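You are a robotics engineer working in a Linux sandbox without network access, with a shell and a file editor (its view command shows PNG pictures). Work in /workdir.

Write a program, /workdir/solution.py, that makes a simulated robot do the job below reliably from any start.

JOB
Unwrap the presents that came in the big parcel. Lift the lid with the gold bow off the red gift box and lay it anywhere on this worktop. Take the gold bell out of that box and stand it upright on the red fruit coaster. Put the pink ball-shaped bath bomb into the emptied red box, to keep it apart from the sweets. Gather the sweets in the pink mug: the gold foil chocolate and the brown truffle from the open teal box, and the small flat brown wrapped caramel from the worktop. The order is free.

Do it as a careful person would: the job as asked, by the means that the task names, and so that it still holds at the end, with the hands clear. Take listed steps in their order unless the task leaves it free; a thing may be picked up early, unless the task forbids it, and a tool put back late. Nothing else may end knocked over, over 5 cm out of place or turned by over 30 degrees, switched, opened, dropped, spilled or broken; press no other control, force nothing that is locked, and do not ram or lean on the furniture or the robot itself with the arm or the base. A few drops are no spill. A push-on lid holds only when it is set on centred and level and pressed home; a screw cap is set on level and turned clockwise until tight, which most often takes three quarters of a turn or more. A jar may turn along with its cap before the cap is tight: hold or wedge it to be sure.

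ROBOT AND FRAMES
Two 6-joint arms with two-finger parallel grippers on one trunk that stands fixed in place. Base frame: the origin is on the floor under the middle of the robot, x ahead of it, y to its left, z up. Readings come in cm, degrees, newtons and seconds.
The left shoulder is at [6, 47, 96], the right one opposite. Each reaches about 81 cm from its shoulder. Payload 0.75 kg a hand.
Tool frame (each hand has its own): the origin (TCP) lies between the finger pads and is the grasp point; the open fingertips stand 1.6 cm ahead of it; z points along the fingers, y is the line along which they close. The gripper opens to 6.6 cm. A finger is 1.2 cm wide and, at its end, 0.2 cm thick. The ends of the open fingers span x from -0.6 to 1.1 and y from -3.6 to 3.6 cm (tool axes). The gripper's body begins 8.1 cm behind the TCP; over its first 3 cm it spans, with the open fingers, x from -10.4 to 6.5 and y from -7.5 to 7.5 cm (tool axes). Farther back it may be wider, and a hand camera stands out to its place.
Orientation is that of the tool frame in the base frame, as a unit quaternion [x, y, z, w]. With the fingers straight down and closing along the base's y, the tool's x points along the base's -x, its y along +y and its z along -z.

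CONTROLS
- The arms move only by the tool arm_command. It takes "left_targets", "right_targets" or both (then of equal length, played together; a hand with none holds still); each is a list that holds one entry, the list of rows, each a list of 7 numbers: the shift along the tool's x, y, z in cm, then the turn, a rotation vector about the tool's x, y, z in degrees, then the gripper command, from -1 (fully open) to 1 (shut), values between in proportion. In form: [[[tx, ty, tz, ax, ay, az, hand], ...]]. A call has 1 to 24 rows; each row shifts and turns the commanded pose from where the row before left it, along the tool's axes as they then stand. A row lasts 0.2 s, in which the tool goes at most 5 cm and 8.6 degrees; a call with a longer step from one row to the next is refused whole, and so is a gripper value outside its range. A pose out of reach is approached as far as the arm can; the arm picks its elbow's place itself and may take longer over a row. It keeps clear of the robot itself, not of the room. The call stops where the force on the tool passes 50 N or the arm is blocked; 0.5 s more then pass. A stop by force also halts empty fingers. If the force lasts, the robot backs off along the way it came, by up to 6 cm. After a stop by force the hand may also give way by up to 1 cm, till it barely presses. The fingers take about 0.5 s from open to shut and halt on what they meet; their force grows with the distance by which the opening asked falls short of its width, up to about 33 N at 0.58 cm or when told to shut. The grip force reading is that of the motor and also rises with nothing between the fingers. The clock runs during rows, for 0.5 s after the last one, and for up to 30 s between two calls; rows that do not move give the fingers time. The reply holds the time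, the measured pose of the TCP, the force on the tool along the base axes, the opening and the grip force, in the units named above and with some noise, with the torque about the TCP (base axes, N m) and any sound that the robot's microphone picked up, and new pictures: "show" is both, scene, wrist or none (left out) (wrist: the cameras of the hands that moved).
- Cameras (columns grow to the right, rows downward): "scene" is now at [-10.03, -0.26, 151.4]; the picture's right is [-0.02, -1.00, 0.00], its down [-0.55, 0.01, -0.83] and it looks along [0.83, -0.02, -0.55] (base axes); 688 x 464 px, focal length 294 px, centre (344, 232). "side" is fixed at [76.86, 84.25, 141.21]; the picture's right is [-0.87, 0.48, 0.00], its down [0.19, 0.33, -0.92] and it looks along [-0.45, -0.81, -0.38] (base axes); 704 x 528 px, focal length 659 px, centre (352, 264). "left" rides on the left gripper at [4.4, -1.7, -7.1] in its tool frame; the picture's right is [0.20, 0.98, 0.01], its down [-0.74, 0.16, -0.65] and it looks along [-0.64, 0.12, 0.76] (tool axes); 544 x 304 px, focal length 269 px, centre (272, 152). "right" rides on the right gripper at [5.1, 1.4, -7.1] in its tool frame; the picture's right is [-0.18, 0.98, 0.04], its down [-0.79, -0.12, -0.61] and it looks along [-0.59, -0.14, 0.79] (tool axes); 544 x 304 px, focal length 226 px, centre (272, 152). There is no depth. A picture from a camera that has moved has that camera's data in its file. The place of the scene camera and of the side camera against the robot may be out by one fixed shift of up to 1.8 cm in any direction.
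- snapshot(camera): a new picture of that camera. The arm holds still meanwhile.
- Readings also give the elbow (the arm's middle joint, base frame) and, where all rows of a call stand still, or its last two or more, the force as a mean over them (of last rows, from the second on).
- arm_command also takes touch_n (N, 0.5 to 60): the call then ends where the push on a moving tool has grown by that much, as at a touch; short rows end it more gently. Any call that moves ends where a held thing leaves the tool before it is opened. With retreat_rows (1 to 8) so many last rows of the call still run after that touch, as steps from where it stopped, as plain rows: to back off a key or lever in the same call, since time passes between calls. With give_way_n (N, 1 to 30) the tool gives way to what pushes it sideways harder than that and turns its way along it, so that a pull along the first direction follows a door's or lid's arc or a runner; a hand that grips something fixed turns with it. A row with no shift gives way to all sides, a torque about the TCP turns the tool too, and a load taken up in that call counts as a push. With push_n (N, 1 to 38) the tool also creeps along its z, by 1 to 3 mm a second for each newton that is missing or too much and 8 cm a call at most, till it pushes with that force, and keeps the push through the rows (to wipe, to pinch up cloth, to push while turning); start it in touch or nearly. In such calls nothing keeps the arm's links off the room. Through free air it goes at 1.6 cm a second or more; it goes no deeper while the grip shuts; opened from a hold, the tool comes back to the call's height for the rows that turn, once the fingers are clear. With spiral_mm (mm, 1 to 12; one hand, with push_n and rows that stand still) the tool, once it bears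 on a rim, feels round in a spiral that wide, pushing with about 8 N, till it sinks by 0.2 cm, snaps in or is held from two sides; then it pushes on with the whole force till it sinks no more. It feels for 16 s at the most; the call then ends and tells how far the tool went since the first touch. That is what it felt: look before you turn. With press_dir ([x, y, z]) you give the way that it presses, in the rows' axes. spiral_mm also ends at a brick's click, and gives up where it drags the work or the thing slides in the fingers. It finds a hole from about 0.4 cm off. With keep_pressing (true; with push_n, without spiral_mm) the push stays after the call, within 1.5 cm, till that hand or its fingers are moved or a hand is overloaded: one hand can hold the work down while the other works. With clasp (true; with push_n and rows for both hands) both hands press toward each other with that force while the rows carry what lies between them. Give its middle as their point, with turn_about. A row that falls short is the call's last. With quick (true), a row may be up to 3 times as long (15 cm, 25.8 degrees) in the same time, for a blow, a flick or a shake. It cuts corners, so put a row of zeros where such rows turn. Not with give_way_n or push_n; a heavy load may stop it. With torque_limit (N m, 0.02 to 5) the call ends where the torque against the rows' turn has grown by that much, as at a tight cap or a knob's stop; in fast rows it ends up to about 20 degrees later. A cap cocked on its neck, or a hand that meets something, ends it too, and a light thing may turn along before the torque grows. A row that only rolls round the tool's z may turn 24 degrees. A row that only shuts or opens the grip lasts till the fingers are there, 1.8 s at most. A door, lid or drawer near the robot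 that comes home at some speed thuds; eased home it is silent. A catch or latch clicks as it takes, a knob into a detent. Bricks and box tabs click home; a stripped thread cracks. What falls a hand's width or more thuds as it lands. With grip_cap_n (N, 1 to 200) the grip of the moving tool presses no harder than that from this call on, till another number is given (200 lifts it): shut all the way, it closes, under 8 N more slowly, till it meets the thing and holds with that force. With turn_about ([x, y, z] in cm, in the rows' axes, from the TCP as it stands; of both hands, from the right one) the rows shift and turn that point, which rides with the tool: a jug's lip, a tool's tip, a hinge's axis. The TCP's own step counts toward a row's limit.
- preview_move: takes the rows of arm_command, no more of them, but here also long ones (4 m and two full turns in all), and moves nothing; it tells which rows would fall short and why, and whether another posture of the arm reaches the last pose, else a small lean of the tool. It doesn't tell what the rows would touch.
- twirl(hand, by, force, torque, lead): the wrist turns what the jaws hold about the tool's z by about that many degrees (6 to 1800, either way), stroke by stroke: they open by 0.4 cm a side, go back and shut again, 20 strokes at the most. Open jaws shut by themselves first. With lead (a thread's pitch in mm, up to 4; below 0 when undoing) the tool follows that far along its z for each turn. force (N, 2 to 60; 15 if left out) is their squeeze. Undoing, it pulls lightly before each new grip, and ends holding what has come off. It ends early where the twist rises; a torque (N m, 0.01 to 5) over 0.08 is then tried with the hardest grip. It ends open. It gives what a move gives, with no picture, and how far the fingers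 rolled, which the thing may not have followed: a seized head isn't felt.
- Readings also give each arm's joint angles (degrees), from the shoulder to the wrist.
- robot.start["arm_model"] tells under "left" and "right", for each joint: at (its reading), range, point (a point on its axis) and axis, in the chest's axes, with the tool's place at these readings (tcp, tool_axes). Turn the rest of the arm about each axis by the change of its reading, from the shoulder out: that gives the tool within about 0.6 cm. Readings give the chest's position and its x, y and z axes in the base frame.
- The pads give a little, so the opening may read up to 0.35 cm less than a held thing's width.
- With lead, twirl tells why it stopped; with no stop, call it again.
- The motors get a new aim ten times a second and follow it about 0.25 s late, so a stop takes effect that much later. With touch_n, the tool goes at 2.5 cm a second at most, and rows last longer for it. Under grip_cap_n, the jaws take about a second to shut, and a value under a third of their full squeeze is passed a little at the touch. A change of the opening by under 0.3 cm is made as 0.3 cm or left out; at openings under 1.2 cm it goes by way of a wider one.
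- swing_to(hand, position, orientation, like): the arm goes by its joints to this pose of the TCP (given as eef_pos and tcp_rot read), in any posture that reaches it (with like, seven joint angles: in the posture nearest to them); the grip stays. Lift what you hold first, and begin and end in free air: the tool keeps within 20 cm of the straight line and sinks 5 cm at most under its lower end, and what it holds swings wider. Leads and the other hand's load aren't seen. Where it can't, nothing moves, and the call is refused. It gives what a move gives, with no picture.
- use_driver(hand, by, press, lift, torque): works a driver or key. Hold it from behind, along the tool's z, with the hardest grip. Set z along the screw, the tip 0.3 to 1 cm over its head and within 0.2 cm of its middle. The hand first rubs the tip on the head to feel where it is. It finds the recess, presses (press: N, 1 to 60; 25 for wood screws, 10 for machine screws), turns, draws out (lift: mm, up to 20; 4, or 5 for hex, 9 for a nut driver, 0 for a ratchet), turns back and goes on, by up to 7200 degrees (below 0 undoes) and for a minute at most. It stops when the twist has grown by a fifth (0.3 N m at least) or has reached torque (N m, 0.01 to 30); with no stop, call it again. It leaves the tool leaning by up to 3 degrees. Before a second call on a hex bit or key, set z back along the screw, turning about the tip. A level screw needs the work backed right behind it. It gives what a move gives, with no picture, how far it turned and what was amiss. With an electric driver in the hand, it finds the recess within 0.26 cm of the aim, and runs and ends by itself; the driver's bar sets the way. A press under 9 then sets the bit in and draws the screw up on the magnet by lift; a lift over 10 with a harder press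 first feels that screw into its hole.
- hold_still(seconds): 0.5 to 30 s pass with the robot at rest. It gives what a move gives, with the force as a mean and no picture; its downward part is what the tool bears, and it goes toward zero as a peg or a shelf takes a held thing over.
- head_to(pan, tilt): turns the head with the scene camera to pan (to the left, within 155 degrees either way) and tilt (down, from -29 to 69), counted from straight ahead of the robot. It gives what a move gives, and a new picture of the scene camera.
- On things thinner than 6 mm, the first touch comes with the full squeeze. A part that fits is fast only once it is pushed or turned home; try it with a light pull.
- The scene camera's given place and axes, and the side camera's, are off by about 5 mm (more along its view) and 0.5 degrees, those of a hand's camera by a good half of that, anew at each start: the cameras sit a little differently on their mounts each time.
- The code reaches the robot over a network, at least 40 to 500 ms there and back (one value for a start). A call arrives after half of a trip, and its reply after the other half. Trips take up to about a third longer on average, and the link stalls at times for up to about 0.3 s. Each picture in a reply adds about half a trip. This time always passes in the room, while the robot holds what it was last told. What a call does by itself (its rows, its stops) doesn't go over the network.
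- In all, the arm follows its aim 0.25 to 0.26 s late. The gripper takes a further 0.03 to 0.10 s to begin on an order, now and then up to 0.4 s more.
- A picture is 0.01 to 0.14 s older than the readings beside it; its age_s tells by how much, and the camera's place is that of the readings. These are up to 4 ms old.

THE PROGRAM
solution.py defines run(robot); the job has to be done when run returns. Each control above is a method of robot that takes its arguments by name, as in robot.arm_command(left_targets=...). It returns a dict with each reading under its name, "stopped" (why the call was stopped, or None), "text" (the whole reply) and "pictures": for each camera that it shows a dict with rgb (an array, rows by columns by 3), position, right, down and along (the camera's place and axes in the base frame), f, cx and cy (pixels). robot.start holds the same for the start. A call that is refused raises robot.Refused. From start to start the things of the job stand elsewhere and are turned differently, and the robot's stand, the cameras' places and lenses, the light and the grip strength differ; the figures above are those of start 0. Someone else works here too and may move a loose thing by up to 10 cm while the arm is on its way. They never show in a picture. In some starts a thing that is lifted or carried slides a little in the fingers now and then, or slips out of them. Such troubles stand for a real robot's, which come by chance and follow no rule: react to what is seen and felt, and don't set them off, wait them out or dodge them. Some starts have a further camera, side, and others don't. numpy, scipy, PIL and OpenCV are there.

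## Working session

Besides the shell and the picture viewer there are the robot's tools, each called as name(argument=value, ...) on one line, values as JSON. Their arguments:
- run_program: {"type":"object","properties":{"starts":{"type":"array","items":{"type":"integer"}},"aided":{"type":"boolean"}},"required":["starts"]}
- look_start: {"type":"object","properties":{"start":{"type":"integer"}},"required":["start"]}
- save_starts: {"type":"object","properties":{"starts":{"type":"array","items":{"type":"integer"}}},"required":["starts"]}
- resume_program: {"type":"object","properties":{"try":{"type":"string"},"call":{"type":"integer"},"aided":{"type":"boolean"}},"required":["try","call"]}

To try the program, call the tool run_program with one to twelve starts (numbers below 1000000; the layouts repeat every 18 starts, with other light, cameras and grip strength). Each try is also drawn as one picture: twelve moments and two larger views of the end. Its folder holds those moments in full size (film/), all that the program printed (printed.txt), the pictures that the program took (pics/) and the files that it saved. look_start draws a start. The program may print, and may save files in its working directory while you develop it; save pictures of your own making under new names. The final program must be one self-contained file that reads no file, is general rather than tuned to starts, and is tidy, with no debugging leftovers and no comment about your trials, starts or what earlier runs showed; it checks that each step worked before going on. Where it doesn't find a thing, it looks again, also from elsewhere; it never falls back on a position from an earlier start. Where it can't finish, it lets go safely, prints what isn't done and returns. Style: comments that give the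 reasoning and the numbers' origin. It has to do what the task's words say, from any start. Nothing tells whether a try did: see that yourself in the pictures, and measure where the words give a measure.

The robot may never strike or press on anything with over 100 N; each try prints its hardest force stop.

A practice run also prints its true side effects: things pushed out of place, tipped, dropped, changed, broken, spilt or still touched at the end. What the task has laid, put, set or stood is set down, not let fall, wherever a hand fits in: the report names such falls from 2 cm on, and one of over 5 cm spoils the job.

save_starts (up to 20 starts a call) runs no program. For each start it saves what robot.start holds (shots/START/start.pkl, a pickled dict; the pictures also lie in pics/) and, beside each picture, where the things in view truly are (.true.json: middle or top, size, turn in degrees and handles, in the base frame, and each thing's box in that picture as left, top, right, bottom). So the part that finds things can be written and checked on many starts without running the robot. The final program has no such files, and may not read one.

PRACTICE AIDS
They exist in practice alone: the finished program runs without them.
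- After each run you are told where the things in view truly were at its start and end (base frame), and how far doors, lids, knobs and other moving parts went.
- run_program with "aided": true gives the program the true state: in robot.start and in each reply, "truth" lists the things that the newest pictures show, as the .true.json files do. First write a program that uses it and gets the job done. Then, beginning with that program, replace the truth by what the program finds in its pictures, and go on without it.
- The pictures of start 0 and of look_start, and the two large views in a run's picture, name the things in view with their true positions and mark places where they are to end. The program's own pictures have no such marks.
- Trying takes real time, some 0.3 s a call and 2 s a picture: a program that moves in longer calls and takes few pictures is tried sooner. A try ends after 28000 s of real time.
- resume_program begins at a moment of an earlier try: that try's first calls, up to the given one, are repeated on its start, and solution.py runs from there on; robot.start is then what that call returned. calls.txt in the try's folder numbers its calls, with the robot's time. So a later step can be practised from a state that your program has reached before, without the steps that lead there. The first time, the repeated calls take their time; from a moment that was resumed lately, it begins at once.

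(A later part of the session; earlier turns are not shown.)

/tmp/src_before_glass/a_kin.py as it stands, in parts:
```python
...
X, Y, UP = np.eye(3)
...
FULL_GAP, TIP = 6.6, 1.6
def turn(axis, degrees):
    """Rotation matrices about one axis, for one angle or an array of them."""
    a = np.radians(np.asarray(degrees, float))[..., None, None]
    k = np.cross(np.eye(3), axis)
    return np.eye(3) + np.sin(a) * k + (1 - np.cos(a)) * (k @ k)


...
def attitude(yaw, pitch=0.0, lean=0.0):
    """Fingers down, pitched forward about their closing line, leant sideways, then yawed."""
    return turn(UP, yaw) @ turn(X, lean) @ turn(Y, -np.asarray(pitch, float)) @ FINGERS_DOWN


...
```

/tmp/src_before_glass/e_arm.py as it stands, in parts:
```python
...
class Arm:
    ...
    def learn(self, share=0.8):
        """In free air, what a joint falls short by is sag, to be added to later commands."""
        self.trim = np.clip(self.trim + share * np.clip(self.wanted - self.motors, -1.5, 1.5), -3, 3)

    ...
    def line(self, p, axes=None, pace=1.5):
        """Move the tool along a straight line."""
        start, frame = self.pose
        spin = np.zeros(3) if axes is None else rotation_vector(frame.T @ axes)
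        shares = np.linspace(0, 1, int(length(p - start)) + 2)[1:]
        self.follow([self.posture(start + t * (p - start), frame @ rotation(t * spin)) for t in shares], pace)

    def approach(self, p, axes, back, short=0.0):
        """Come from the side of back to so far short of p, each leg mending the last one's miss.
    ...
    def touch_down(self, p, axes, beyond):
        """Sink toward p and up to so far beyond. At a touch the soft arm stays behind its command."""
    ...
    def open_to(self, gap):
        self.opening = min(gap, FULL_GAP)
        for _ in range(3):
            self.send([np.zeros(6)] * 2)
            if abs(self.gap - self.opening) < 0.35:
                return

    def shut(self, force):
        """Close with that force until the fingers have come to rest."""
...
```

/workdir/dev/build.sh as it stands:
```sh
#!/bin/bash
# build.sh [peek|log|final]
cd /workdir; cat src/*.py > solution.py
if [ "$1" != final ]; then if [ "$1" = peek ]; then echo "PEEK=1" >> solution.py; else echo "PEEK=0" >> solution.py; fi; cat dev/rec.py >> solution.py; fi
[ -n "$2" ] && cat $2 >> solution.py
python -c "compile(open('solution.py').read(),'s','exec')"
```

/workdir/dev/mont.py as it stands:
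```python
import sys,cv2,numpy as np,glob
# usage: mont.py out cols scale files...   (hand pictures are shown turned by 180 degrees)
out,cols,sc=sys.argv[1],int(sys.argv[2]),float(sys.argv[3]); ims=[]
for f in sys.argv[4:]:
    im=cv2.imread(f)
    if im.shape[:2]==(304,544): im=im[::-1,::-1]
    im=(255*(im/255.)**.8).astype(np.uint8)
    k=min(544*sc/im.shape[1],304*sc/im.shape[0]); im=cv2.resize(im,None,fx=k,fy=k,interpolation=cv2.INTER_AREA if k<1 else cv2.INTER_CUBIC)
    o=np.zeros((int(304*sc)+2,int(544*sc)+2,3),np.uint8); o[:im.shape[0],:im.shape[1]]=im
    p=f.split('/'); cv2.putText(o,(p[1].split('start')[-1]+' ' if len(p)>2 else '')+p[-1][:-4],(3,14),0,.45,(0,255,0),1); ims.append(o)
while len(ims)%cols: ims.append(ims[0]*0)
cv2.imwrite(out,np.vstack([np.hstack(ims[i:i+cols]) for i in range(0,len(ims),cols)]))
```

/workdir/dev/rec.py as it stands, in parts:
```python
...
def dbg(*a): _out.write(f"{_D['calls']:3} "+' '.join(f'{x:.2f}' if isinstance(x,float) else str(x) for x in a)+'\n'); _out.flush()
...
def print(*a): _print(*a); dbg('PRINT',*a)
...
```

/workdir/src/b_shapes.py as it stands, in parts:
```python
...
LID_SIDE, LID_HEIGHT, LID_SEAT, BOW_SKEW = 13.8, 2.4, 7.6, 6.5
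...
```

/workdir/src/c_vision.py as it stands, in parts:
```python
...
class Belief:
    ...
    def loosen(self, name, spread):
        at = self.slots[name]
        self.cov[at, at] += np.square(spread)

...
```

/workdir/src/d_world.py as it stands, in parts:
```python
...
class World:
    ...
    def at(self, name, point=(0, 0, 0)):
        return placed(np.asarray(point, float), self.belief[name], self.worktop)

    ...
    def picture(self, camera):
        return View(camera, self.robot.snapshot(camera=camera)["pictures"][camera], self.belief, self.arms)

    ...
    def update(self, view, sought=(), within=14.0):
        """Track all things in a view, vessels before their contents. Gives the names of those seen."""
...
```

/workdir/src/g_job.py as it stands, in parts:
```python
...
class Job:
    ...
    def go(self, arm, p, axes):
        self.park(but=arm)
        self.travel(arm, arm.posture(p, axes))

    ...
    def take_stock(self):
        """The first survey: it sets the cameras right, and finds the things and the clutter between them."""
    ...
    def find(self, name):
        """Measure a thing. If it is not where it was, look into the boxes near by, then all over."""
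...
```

```bash
cd /workdir && python dev/mont.py /tmp/m.png 2 1 runs/031_start148/v48.jpg runs/031_start148/v49.jpg runs/031_start143/v48.jpg runs/031_start143/v49.jpg; cat dev/resume.sh; cat dev/rec.py; cat dev/x_relay.py
```

```text
#!/bin/bash
cd /workdir; dev/build.sh ${2:-peek} $3; echo "STATE='$(base64 -w0 $1)'" >> solution.py; ls -la solution.py


# ---- development only: recorder
import pickle as _pk, time as _t, traceback as _tb, copy as _cp
np.set_printoptions(precision=2,suppress=True,linewidth=220)
_out=open('out.txt','w'); _vf=open('views.pkl','wb'); _D=dict(n=0,T={},calls=0,clock=0,F=0)
def dbg(*a): _out.write(f"{_D['calls']:3} "+' '.join(f'{x:.2f}' if isinstance(x,float) else str(x) for x in a)+'\n'); _out.flush()
_print=print
def print(*a): _print(*a); dbg('PRINT',*a)
_NAMES={'fruit coaster':'coaster','chocolate truffle':'truffle','wrapped caramel':'caramel','bell ornament':'bell','box lid':'lid','bath bomb':'bath bomb','foil chocolate':'foil chocolate'}
class _Robot:
    def __init__(s,r):
        s.r=r; s.start=dict(r.start); s.Refused=r.Refused
        if 'STATE' in globals(): s.start['pictures']={c:dict(position=[0,0,0]) for c in('left','right')}
    def __getattr__(s,n):
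        def f(**k):
            r=getattr(s.r,n)(**k); _D['calls']+=1; _D['clock']=r.get('clock',_D['clock']); _D['last']=r
            if r.get('pictures'):
                _D['T']={}
                for t in r.get('truth') or []:
                    if 'size' not in t: continue
                    nm=_NAMES.get(t['name']); c=np.array(t['centre'])
                    if t['name']=='gift box': nm='teal box' if t['size'][0]<11.5 else 'red box'
                    if t['name']=='mug' and t['size'][0]<11.9: nm='mug'; c=c-turn(UP,t['yaw'])@[1.9,0,0]
                    if nm: _D['T'][nm]=np.r_[c[:2],t['foot_top_z'][0],t['yaw'],t['tilt']]
            if r.get('stopped'): dbg('STOPPED',r['stopped'])
            for l in r['text'].split('\n'):
                if 'sound' in l or 'heard' in l: dbg('SOUND',l)
            return r
        return f
def _draw(W,v,seen,k=2):
    im=cv2.resize(v.rgb[...,::-1],None,fx=k,fy=k,interpolation=cv2.INTER_CUBIC)
    for n in W.standing:
        for p in W.parts(n):
            if v.depth(p).min()>1: cv2.polylines(im,[(((v.polygon(p)+.5)*k-.5)*16).astype(np.int32)],True,(0,255,0) if n in seen else (0,200,255),1,shift=4)
    cs,_=cv2.findContours((~v.clear).astype(np.uint8),cv2.RETR_LIST,cv2.CHAIN_APPROX_SIMPLE); cv2.drawContours(im,[c*k for c in cs],-1,(255,0,0),1)
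    return im if v.camera=='scene' else im[::-1,::-1]
def _wrap(cls,name):
    def deco(f):
        o=getattr(cls,name); setattr(cls,name,lambda *a,**k: f(o,*a,**k))
    return deco
def _save(W,v,tag):
    _pk.dump(dict(n=_D['n'],tag=tag,view={k:getattr(v,k) for k in('camera','f','rgb','shape','centre','given')},postures={s:(q,g,l and l.__dict__) for s,(q,g,l) in v.postures.items()},belief=W.belief.__dict__,standing=W.standing,casts=W.casts,T=v.T,lens={s:a.lens for s,a in W.arms.items()},heights=W.clutter.heights.astype(np.uint8),free=W.clutter.free),_vf); _vf.flush()
@_wrap(View,'__init__')
def _(o,v,*a): o(v,*a); v.T=dict(_D['T'])
@_wrap(World,'measure')
def _(o,W,v,n,*a):
    r=o(W,v,n,*a); _D.setdefault('chi',{}).setdefault(n,[]).append(int(min(r[0],999)) if r[1] else '-'); return r
@_wrap(World,'update')
def _(o,W,v,sought=(),**k):
    _D['n']+=1; _save(W,v,list(sought)); _D['chi']={}; seen=o(W,v,sought,**k)
    e=' '.join(f"{n[:4]}{W.at(n)-v.T[n.replace('gift','red box')][:3]}" for n in set(sought) if n in seen and n.replace('gift','red box') in v.T and len(sought)<3)
    if k.get('within')!=4: dbg(f"view{_D['n']}",v.camera[0],('/'.join(n[:4] for n in dict.fromkeys(sought) if n) if len(sought)<3 else 'all')+':',' '.join((n[:4].upper() if n in seen else n[:4])+','.join(map(str,c)) for n,c in _D['chi'].items()),e)
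    cv2.imwrite(f"v{_D['n']:02}.jpg",_draw(W,v,seen),[1,80]); return seen
@_wrap(World,'candidates')
def _(o,W,vs,n,*a):
    r=o(W,vs,n,*a); dbg('cand',n,*[x[:4] for x in r]); return r
def _plan(pl):
    q=inverse(pl.arm.side,*pl.pose); W=pl.world
    rm=W.clearances(pl.arm,q[None],pl.gap,pl.load,pl.ignore,pl.vessel)[:,0]; nm=['clutter','top']+list(W.standing-{pl.ignore})
    dbg('PLAN',pl.family.__qualname__.split('.')[0],pl.arm.side,pl.choice.round(1),'cost',pl.cost,'p',pl.pose[0].round(1),'q',q.round().astype(int),' '.join(f'{n}:{x:.1f}' for n,x in zip(nm,rm) if x<2.0))
@_wrap(Job,'choose_grip')
def _(o,J,*a): r=o(J,*a); _plan(r); a[1]=='bath bomb' and dbg('  size',J.world.belief[a[1]][4:]*[6.1,5.8]); return r
@_wrap(Job,'destination')
def _(o,J,e,arm,*a):
    r=o(J,e,arm,*a)
    if arm.load: _plan(r[0])
    return r
_ff=open('fric.txt','w')
@_wrap(Arm,'follow')
def _(o,a,*x,**k):
    m=a.motors; o(a,*x,**k); _ff.write(' '.join(f'{v:.3f}' for v in np.r_[a.side=='left',bool(a.load),m,a.motors,a.wanted,inverse(a.side,*a.aim),a.way,_D['last'][a.side+'_force']])+'\n'); _ff.flush()
_L=[]
@_wrap(Arm,'line')
def _(o,a,*x,**k): o(a,*x,**k); _L.append('('+','.join(str(int(round(10*m))) for m in a.miss())+')')
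def _peek(a,tag):
    if PEEK:
        W=_D['W']; v=W.enter(W.picture(a.side)); _D['n']+=1; _save(W,v,tag); cv2.imwrite(f"v{_D['n']:02}.jpg",_draw(W,v,()),[1,80]); dbg(f"view{_D['n']}",tag)
for _n in('approach','touch_down'):
    @_wrap(Arm,_n)
    def _(o,a,p,*x,_n=_n,**k):
        _L.clear(); r=o(a,p,*x,**k); dbg(' ',_n,r,''.join(_L),'off',a.pose[0]-p); return r
@_wrap(Arm,'shut')
def _(o,a,*x): r=o(a,*x); dbg('  shut',a.gap,_D['last'].get(a.side+'_grasp_force')); _peek(a,'shut'); return r
@_wrap(Job,'let_go')
def _(o,J,a,*x): g=a.gap; _peek(a,'letgo'); o(J,a,*x); dbg('  let go',g,a.gap)
@_wrap(Job,'shed')
def _(o,J,*a):
    _L.clear()
    try: o(J,*a)
    finally: dbg('  shed',a[1],a[0].gap,''.join(_L))
@_wrap(World,'sweets_in_mug')
def _(o,W,v):
    r=o(W,v); _D['n']+=1; _save(W,v,'inmug'); cv2.imwrite(f"v{_D['n']:02}.jpg",_draw(W,v,()),[1,80]); dbg(f"view{_D['n']}",'SWEETS',r); return r
_route=plan_route
def plan_route(W,a,goal):
    r=np.array(_route(W,a,goal)); rm=W.clearances(a,r,a.gap,a.load)
    if a.load or rm[1:,3:-3].size and rm[1:,3:-3].min()<1.5:
        P,A,_=forward(a.side,r); h=P[:,2]+((A[:,2]@a.load.points.T).min(1) if a.load else 0)-W.worktop; s=np.r_[0,np.cumsum(length(np.diff(P,axis=0)))]
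        dbg('  route',bool(a.load),'room',rm[0].min(),rm[1:].min(),'h',*np.interp(np.arange(0,s[-1],5),s,h).round().astype(int))
    return r
@_wrap(World,'__init__')
def _(o,W,*a): o(W,*a); _D['W']=W
import zlib as _z,base64 as _b
def _dump(J,e):
    W=J.world; st=dict(job={k:v for k,v in J.__dict__.items() if k not in('robot','world','arms')},world={k:v for k,v in W.__dict__.items() if k not in('robot','belief','arms','clutter')},belief=W.belief.__dict__,votes=W.clutter.votes.astype(np.float16),arms={s:{k:v for k,v in a.__dict__.items() if k not in('robot','belief','load')} for s,a in W.arms.items()},errand=e.name,calls=_D['calls'])
    open(f"state_{_D['calls']}_{e.name[:4]}.pkl",'wb').write(_z.compress(_pk.dumps(st)))
@_wrap(Job,'carry_out')
def _(o,J,e,*a):
    if _D.get('skip') and e.name!=_D['skip'] or e.name in _D.get('leave',()): return J.done.add(e.name)
    _D['skip']=None; _dump(J,e); dbg('ERRAND',e.name); return o(J,e,*a)
@_wrap(Job,'take_stock')
def _(o,J):
    if 'STATE' not in globals(): return o(J)
    st=_pk.loads(_z.decompress(_b.b64decode(STATE))); W=J.world; J.__dict__.update(st['job']); W.__dict__.update(st['world']); W.belief.__dict__.update(st['belief']); W.clutter.votes[...,:st['votes'].shape[-1]]=st['votes']; W.remap()
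    for s,a in W.arms.items(): a.__dict__.update(st['arms'][s])
    _D['skip']=st['errand']; _D['calls']=st['calls']; _D['n']=30
_run=run
def run(robot):
    t=_t.process_time()
    try: _run(_Robot(robot))
    except Exception: dbg(_tb.format_exc()); _print(_tb.format_exc()[-150:])
    dbg('END clock',_D['clock'],'cpu',_t.process_time()-t,_D['W'].belief['left'],_D['W'].belief['right'])

# ---- development only: many relays of the bomb
def _work(J):
    J.take_stock(); W=J.world; e=ERRANDS[-1]; R=np.random.default_rng(1); out=[]
    for k in range(12):
        goal=np.r_[R.uniform(40,48),R.uniform(-38,-26),W.worktop]
        J.destination=lambda e,a,l,g:(onto_worktop(W,a,l,g,lambda s:length(s-goal)),False)
        try:
            J.pick_up(e); a=J.carrier; a.load.state[3]+=R.uniform(-150,150); held=a.gap
            J.set_down(e,J.destination(e,a,a.load,a.gap)[0]); p=W.at(e.name); ax=a.pose[1]; J.find(e.name)
            d=W.at(e.name)-p; y=ax[:,1]*[1,1,0]*np.sign(ax[2,1]); y/=length(y); out.append(f'{held:.2f}:({d@y:.1f},{d@np.cross(UP,y):.1f})')
        except Failed as f: print(f); J.recover(e)
    print(*out)
Job.work=_work
```

View /tmp/m.png

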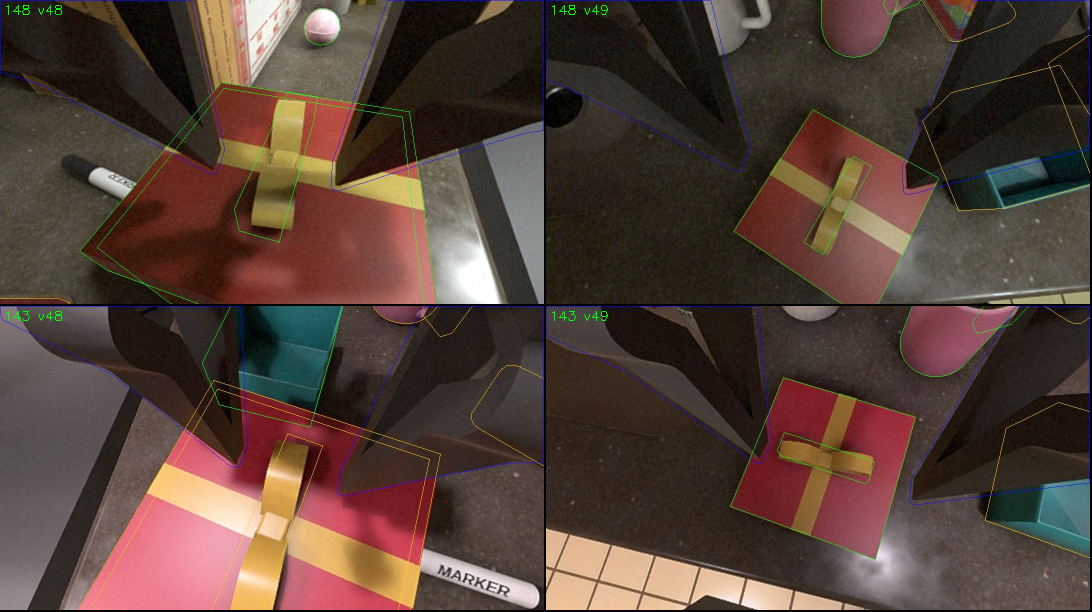

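```bash
cd /workdir && cat > solution.py <<'EOF'
import cv2, numpy as np
def run(robot):
    print(robot.start['left_eef_pos'], robot.start['left_finger_gap'])
    for c in ('left','scene'):
        r=robot.snapshot(camera=c); im=r['pictures'][c]['rgb'][...,::-1]
        cv2.imwrite(f'a_{c}.png', im[::-1,::-1] if c=='left' else im)
        print([ (t['name'],t['centre'],t.get('tilt')) for t in r.get('truth') or [] if 'lid' in t['name']])
EOF
```

```text
(no output)
```

resume_program(try="031_start148", call=174, aided=true)

```text
start 148: the program ran to its end; ended at 301 s after 2 calls; force stops 0; side effects: present red lid is still touched; picture: runs/032_start148/film.png
truly, at the start (base frame, cm): 
truly, at the end (base frame, cm): 
truly, parts that move: top kitchen chest drawer slides from 0 (shut) to 585 (open) mm: 0 at the start, 0 to 0 on the way, 0 at the end
[37.76, 44.34, 99.96] 3.45
[]
[]
```

```bash
cd /workdir && python dev/mont.py /tmp/m.png 2 1.5 runs/032_start148/a_left.png runs/032_start148/a_scene.png
```

```text
(no output)
```

View /tmp/m.png

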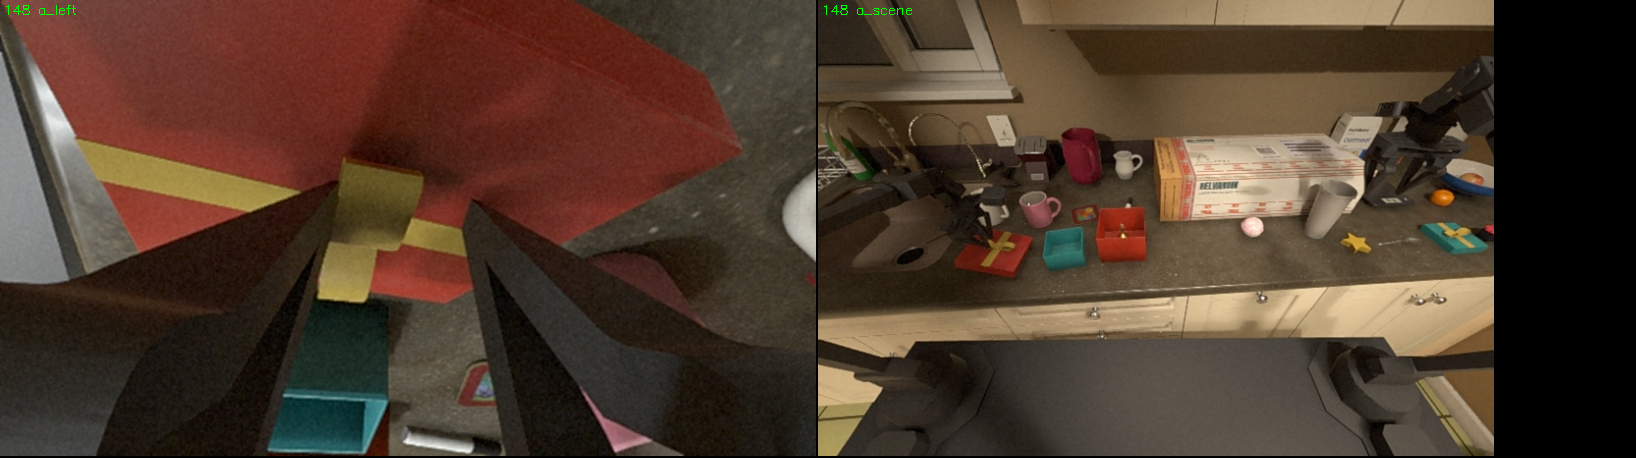

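resume_program(try="031_start148", call=172)

```text
start 148: the program ran to its end; ended at 298 s after 2 calls; force stops 0; side effects: present red lid is still touched; picture: runs/033_start148/film.png
truly, at the start (base frame, cm): 
truly, at the end (base frame, cm): 
truly, parts that move: top kitchen chest drawer slides from 0 (shut) to 585 (open) mm: 0 at the start, 0 to 0 on the way, 0 at the end
[37.47, 44.34, 96.05] 1.44
[]
[]
```

resume_program(try="031_start143", call=177)

```text
start 143: the program ran to its end; ended at 335 s after 2 calls; force stops 0; side effects: present red lid is still touched; picture: runs/034_start143/film.png
truly, at the start (base frame, cm): box lid middle [43.6, 8.4, 100.9], turned -102.0 degrees; fruit coaster middle [66.2, 24.5, 91.5], turned 61.0 degrees; wrapped caramel middle [40.6, 35.1, 92.3], turned -84.0 degrees; mug middle [54.6, 36.9, 96.1], turned -63.0 degrees; foil chocolate middle [40.6, 27.2, 92.6], turned -97.0 degrees; chocolate truffle middle [40.4, 23.2, 92.8], turned -97.0 degrees; bath bomb middle [32.6, -25.5, 94.2], turned 135.0 degrees; gift box middle [43.5, 8.4, 96.2], turned -102.0 degrees; lid middle [47.9, -53.3, 103.3], turned -175.0 degrees; cocoa tin middle [47.9, -53.3, 97.6], turned -175.0 degrees; gift box middle [40.5, 25.2, 94.4], turned -97.0 degrees; wooden star middle [41.0, -62.9, 92.2], turned -88.0 degrees; teaspoon middle [41.2, -77.6, 91.7], turned -88.0 degrees; marker pen middle [59.7, 8.3, 92.2], turned -98.0 degrees; big parcel middle [70.5, -41.2, 99.8], turned -88.0 degrees
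truly, at the end (base frame, cm): box lid middle [36.9, 46.2, 93.4], turned -89.0 degrees; bell ornament middle [43.6, 8.4, 95.9], turned -105.0 degrees; fruit coaster middle [66.2, 24.5, 91.5], turned 61.0 degrees; wrapped caramel middle [53.9, 38.3, 95.6], turned 150.0 degrees; mug middle [54.6, 36.9, 96.1], turned -63.0 degrees; chocolate truffle middle [55.1, 37.4, 93.3], turned -74.0 degrees; bath bomb middle [32.6, -25.5, 94.2], turned 135.0 degrees; gift box middle [43.6, 8.4, 96.2], turned -102.0 degrees; mug middle [57.4, 52.1, 96.2], turned -108.0 degrees; gift box middle [40.5, 25.2, 94.4], turned -97.0 degrees; lid middle [47.9, -53.3, 103.3], turned -175.0 degrees; cocoa tin middle [47.9, -53.3, 97.6], turned -175.0 degrees; ribbon middle [70.4, 45.1, 91.4]; wooden star middle [41.0, -62.9, 92.2], turned -88.0 degrees; top kitchen chest drawer middle [54.7, 18.1, 78.1], slid to 0.0 (shut 0.0, open 58.5); big parcel middle [70.5, -41.2, 99.8], turned -88.0 degrees
truly, parts that move: top kitchen chest drawer slides from 0 (shut) to 585 (open) mm: 0 at the start, 0 to 0 on the way, 0 at the end; second kitchen chest drawer slides from 0 (shut) to 585 (open) mm: 0 at the start, 0 to 0 on the way, 0 at the end
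[37.5, 49.08, 95.75] 3.35
[]
[]
```

```bash
cd /workdir && python - <<'EOF'
import cv2, numpy as np
ims=[]
for r in ('033_start148','034_start143'):
    im=cv2.imread(f'runs/{r}/a_left.png')[40:230,150:400]
    ims.append(cv2.resize(im,None,fx=3,fy=3,interpolation=cv2.INTER_CUBIC))
cv2.imwrite('/tmp/m.png',np.clip(np.hstack(ims)*1.4,0,255).astype(np.uint8))
EOF
```

```text
(no output)
```

View /tmp/m.png

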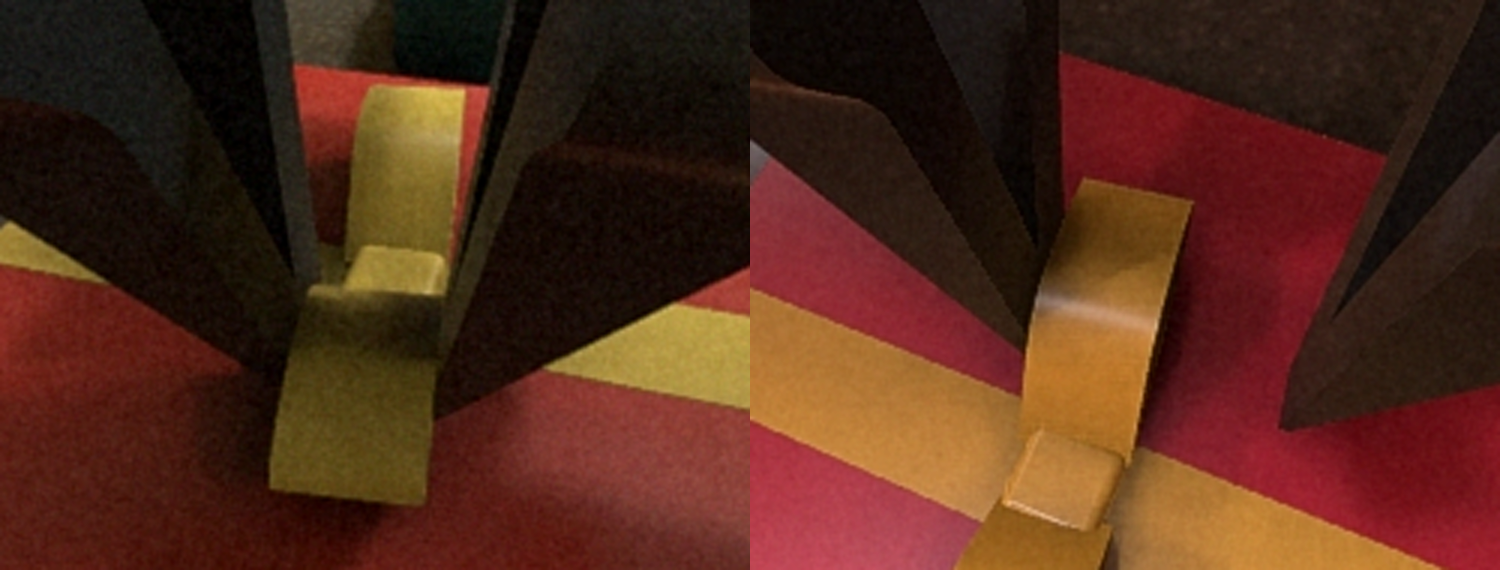

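```bash
cd /workdir; for d in runs/0{1[5-9],20,28,31}_*; do [ -f $d/out.txt ] && echo "$d $(sed -n '/ERRAND lid/,/ERRAND bell/p' $d/out.txt | grep -E 'lid_grips|shut|let go' | sed -E 's/^ *[0-9]+ +//; s/cost.*//; s/PLAN lid_grips//' | tr '\n' ' ' | cut -c1-110)"; done
```

```text
runs/015_start0  right [38.  -0.   0.3]  shut 1.29 15.70 view58 shut let go 1.29 3.29 
runs/015_start10  left [38.8  0.   0.6]  shut 0.00 24.40 view66 shut  left [38.6  0.   0.8]  shut 1.52 16.80 view72 shut let go
runs/015_start11  left [-7.9  0.   0.4]  shut 1.57 16.30 view58 shut let go 1.57 3.57 
runs/015_start2  right [43.4 -0.1  0. ]  shut 1.54 16.30 view58 shut let go 1.54 3.52 
runs/015_start3  left [22.1 -0.   0.2]  shut 1.51 15.70 view62 shut let go 1.51 3.50 
runs/015_start5  right [ 0.3 -0.   0.5]  shut 1.57 16.60 view58 shut let go 0.00 2.00  right [-4.1 -0.   0.9]  shut 1.57 16.90
runs/015_start6  left [38.   0.   0.7]  shut 1.52 15.90 view58 shut let go 1.52 3.52 
runs/015_start7  right [42.9 -0.   0.1]  shut 1.50 14.90 view58 shut let go 1.33 3.33 
runs/016_start5 
runs/017_start5  right [ 0.1  2.  -0.1  0.4]  shut 1.47 17.90 view48 shut let go 1.44 3.42 
runs/018_start1  right [-24.    2.   -0.4   0.6]  shut 1.40 16.20 view64 shut let go 1.40 3.38 
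runs/018_start12  left [20.   2.  -0.1  0.3]  shut 0.00 19.20 view143 shut  left [38.   2.  -0.9  0. ]  shut 0.00 12.00 view149
runs/018_start13  left [22.   2.   0.8  0.8]  shut 1.51 16.80 view70 shut let go 1.51 3.49 
runs/018_start14  left [6.  2.  0.  0.6]  shut 1.52 16.20 view64 shut let go 1.52 3.50 
runs/018_start15  left [38.   2.   0.7  0.6]  shut 1.50 17.10 view64 shut let go 1.50 3.51 
runs/018_start16  right [26.4  2.  -0.9  0.5]  shut 1.50 16.80 view65 shut let go 1.50 3.50 
runs/018_start17  left [20.   2.   0.2  0.8]  shut 1.52 16.60 view88 shut let go 1.52 3.52 
runs/018_start4  left [9.9 2.  1.  0.9]  shut 1.54 15.80 view73 shut let go 1.55 3.53 
runs/018_start8  left [38.   2.   0.5  0.8]  shut 1.54 17.80 view64 shut let go 1.54 3.53 
runs/018_start9  left [6.7 2.  1.  0.8]  shut 1.50 16.30 view82 shut let go 1.50 3.51 
runs/019_start27  left [7.2 2.  0.1 0.7]  shut 1.54 16.70 let go 1.54 3.54 
runs/019_start30  left [-7.4  2.   0.3  0.4]  shut 1.51 16.10 let go 1.51 3.51 
runs/019_start35  left [-11.4   2.    0.6   0.2]  shut 1.54 16.70 let go 1.54 3.51 
runs/020_start108  right [38.   2.  -0.3  0.1]  shut 1.52 15.70 let go 1.52 3.47 
runs/020_start109  right [-24.3   2.   -0.5   0.7]  shut 1.51 16.10 let go 1.51 3.52 
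runs/020_start110  left [12.9  2.   0.2  1. ]  shut 1.51 17.90 let go 1.51 3.49 
runs/020_start111  left [20.   2.   0.6  0.6]  shut 1.54 15.30 let go 1.54 3.52 
runs/020_start112  left [9.8 2.  0.9 0.7]  shut 1.52 17.10 let go 1.52 3.51 
runs/020_start113  right [ 0.1  2.  -0.5  0.5]  shut 1.50 16.80 let go 1.43 3.54 
runs/020_start114  left [38.   2.   0.5  0.8]  shut 1.54 15.70 let go 1.54 3.54 
runs/020_start115  right [39.8  2.  -0.4  0.4]  shut 1.57 16.40 let go 1.57 3.55 
runs/020_start118  left [34.5  2.   0.2  1. ]  shut 1.50 17.30 let go 1.50 3.45 
runs/020_start121  left [38.   2.   0.3  1. ]  shut 1.55 16.00 let go 1.55 3.53 
runs/020_start122  left [6.  2.  0.2 0.7]  shut 1.51 15.90 let go 1.51 3.51 
runs/020_start124  left [-13.7   2.    0.8   0.2]  shut 1.39 16.00 let go 1.39 3.32 
runs/028_start126  right [31.6  2.1 -0.9  0.1]  shut 1.56 16.20 let go 1.54 3.53 
runs/028_start127  right [-25.    2.1  -0.9   0.8]  shut 1.52 15.50 let go 1.42 3.42 
runs/028_start128  left [12.7  2.   0.2  0.9]  shut 1.51 15.70 let go 1.51 3.53 
runs/028_start129  left [38.   2.   0.   0.9]  shut 1.57 15.80 let go 1.57 3.58 
runs/028_start130  left [9.8 2.  0.9 0.7]  shut 1.44 16.90 let go 1.44 3.44 
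runs/028_start131  right [ 0.2  2.  -0.5  0.5]  shut 1.44 16.80 let go 1.44 3.42 
runs/028_start132  left [38.   2.   0.5  0.8]  shut 1.56 17.00 let go 1.56 3.55 
runs/028_start133  right [37.3  2.  -0.2  0.2]  shut 1.55 16.00 let go 1.55 3.54 
runs/028_start134  left [38.   2.   0.5  0.8]  shut 1.51 16.80 let go 1.51 3.51 
runs/028_start135  left [7.7 2.  1.  0.6]  shut 1.55 15.70 let go 1.55 3.55 
runs/028_start136  left [34.8  2.   0.9  1. ]  shut 1.54 15.90 let go 1.54 3.54 
runs/028_start137  left [20.   2.   0.8  0.6]  shut 1.52 17.30 let go 1.52 3.50 
runs/031_start138  left [20.   2.   0.5  0.7]  shut 1.51 14.50 let go 1.51 3.43 
runs/031_start139  left [-20.1   2.    0.9   0.3]  shut 1.52 15.90 let go 1.41 3.38 
runs/031_start140  left [38.   2.   0.6  0.8]  shut 1.54 14.70 let go 1.56 3.53 
runs/031_start141  left [37.   2.   0.2  0.9]  shut 1.54 16.80 let go 1.54 3.55 
runs/031_start142  left [20.   2.   0.2  0.9]  shut 1.53 17.10 let go 1.45 3.42 
runs/031_start143  left [-11.1   2.    0.5   0.2]  shut 1.40 20.70 let go 1.40 3.35 
runs/031_start144  right [41.8  2.   0.5  0.3]  shut 1.52 15.50 let go 1.52 3.48 
runs/031_start145  right [-24.3   2.   -0.7   1. ]  shut 1.50 15.60 let go 1.38 3.48 
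runs/031_start146  left [13.2  2.   0.2  1. ]  shut 1.43 17.70 let go 1.43 3.33 
runs/031_start147  left [38.   2.   0.   0.9]  shut 1.51 16.90 let go 1.51 3.51 
runs/031_start148  left [9.9 2.  0.5 0.9]  shut 1.44 14.40 let go 1.44 3.39 
runs/031_start149  right [ 0.1  2.  -0.2  0. ]  shut 1.52 15.70 let go 1.52 3.52 
```

```bash
cd /workdir && cat > dev/x_lid.py <<'EOF'

# ---- development only: many grips of the bow
def _work(J):
    J.take_stock(); W=J.world; a=W.arms['left']; R=np.random.default_rng(2); J.find('lid')
    yaw0=W.belief['lid'][3]+BOW_SKEW; first=True
    def pose(pitch,along,z):
        axes=attitude(W.belief['lid'][3]+BOW_SKEW,pitch)
        return W.at('lid',along*turn(UP,BOW_SKEW)[:,0]+(LID_HEIGHT+z)*UP)-axes@[0.45,0,0.9],axes
    def truth():
        v=W.picture('left'); return v,v.T.get('lid',np.zeros(5))
    for k in range(54):
        force=(18,11,7)[k%3]
        if k%3==0: pitch,along,z=R.uniform(-25,20),R.choice([-1,1])*R.uniform(1.8,2.3),1.1
        try:
            p,ax=pose(pitch,along,z)
            if first: J.go(a,p+6*UP,ax); first=False
            a.open_to(4.6); a.line(p+3*UP,ax); a.learn()
            W.belief.loosen('lid',[.5,.5,0,3,0,0]); v,t0=truth(); W.update(v,['lid'])
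            p,ax=pose(pitch,along,z); a.approach(p,ax,UP); a.shut(force); g0=a.gap
            a.line(p+2.5*UP,ax); g1=a.gap; t1=truth()[1]; a.line(p+.3*UP,ax); a.touch_down(p,ax,1.5); g2=a.gap
            a.open_to(a.gap+2); a.line(p+1.8*UP,ax,pace=1.0); t2=truth()[1]
            dbg('RES',force,f'{pitch:.0f} {along:.1f} gaps',g0,g1,g2,'held',(t1-t0)[[2,4]],'after',t2-t0)
            if t2[2]-t0[2]>.15 or t2[4]>1.5:
                a.open_to(FULL_GAP); dbg('RES  wide',truth()[1]-t0)
                a.open_to(3.5); a.line(p-.7*UP,ax); a.line(p+1.8*UP,ax); dbg('RES  down',truth()[1]-t0)
        except Failed as f: print(f)
Job.work=_work
EOF
ls runs/031_start143/state*; dev/resume.sh runs/031_start143/state_181_bell.pkl log dev/x_lid.py
```

```text
runs/031_start143/state_105_cara.pkl
runs/031_start143/state_145_lid.pkl
runs/031_start143/state_181_bell.pkl
runs/031_start143/state_218_bath.pkl
runs/031_start143/state_28_truf.pkl
runs/031_start143/state_67_foil.pkl
-rw-r--r-- 1 agent agent 903179 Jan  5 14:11 solution.py
```

resume_program(try="031_start143", call=181, aided=true)

```text
start 143: the program ran to its end; ended at 1785 s after 1105 calls; force stops 3, the hardest at 58 N; side effects: present red lid is still touched; picture: runs/035_start143/film.png
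truly, at the start (base frame, cm): box lid middle [43.6, 8.4, 100.9], turned -102.0 degrees; fruit coaster middle [66.2, 24.5, 91.5], turned 61.0 degrees; wrapped caramel middle [40.6, 35.1, 92.3], turned -84.0 degrees; mug middle [54.6, 36.9, 96.1], turned -63.0 degrees; foil chocolate middle [40.6, 27.2, 92.6], turned -97.0 degrees; chocolate truffle middle [40.4, 23.2, 92.8], turned -97.0 degrees; bath bomb middle [32.6, -25.5, 94.2], turned 135.0 degrees; gift box middle [43.5, 8.4, 96.2], turned -102.0 degrees; lid middle [47.9, -53.3, 103.3], turned -175.0 degrees; cocoa tin middle [47.9, -53.3, 97.6], turned -175.0 degrees; gift box middle [40.5, 25.2, 94.4], turned -97.0 degrees; wooden star middle [41.0, -62.9, 92.2], turned -88.0 degrees; teaspoon middle [41.2, -77.6, 91.7], turned -88.0 degrees; marker pen middle [59.7, 8.3, 92.2], turned -98.0 degrees; big parcel middle [70.5, -41.2, 99.8], turned -88.0 degrees
truly, at the end (base frame, cm): box lid middle [22.1, 47.9, 92.1], turned -93.0 degrees; bell ornament middle [43.6, 8.4, 95.9], turned -105.0 degrees; fruit coaster middle [66.2, 24.5, 91.5], turned 61.0 degrees; wrapped caramel middle [53.9, 38.3, 95.6], turned 150.0 degrees; mug middle [54.6, 36.9, 96.1], turned -63.0 degrees; bath bomb middle [32.6, -25.5, 94.2], turned 135.0 degrees; gift box middle [43.6, 8.4, 96.2], turned -102.0 degrees; lid middle [47.9, -53.3, 103.3], turned -175.0 degrees; cocoa tin middle [47.9, -53.3, 97.6], turned -175.0 degrees; gift box middle [40.5, 25.2, 94.4], turned -97.0 degrees; mug middle [57.4, 52.1, 96.2], turned -108.0 degrees; wooden star middle [41.0, -62.9, 92.2], turned -88.0 degrees; plastic cup middle [57.3, 68.6, 81.5], turned -69.0 degrees; big parcel middle [70.5, -41.2, 99.8], turned -88.0 degrees
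truly, parts that move: top kitchen chest drawer slides from 0 (shut) to 585 (open) mm: 0 at the start, 0 to 0 on the way, 0 at the end
stopped in row 5 (left hand): the force on the tool passed its limit at 50 N (the readings are from after the stop); the commanded pose is now the measured one
stopped in row 5 (left hand): the force on the tool passed its limit at 50 N (the readings are from after the stop); the commanded pose is now the measured one
stopped in row 5 (left hand): the force on the tool passed its limit at 58 N (the readings are from after the stop); the commanded pose is now the measured one
Not done: bringing the bell to the coaster.
Not done: bringing the bath bomb to the red box.
```

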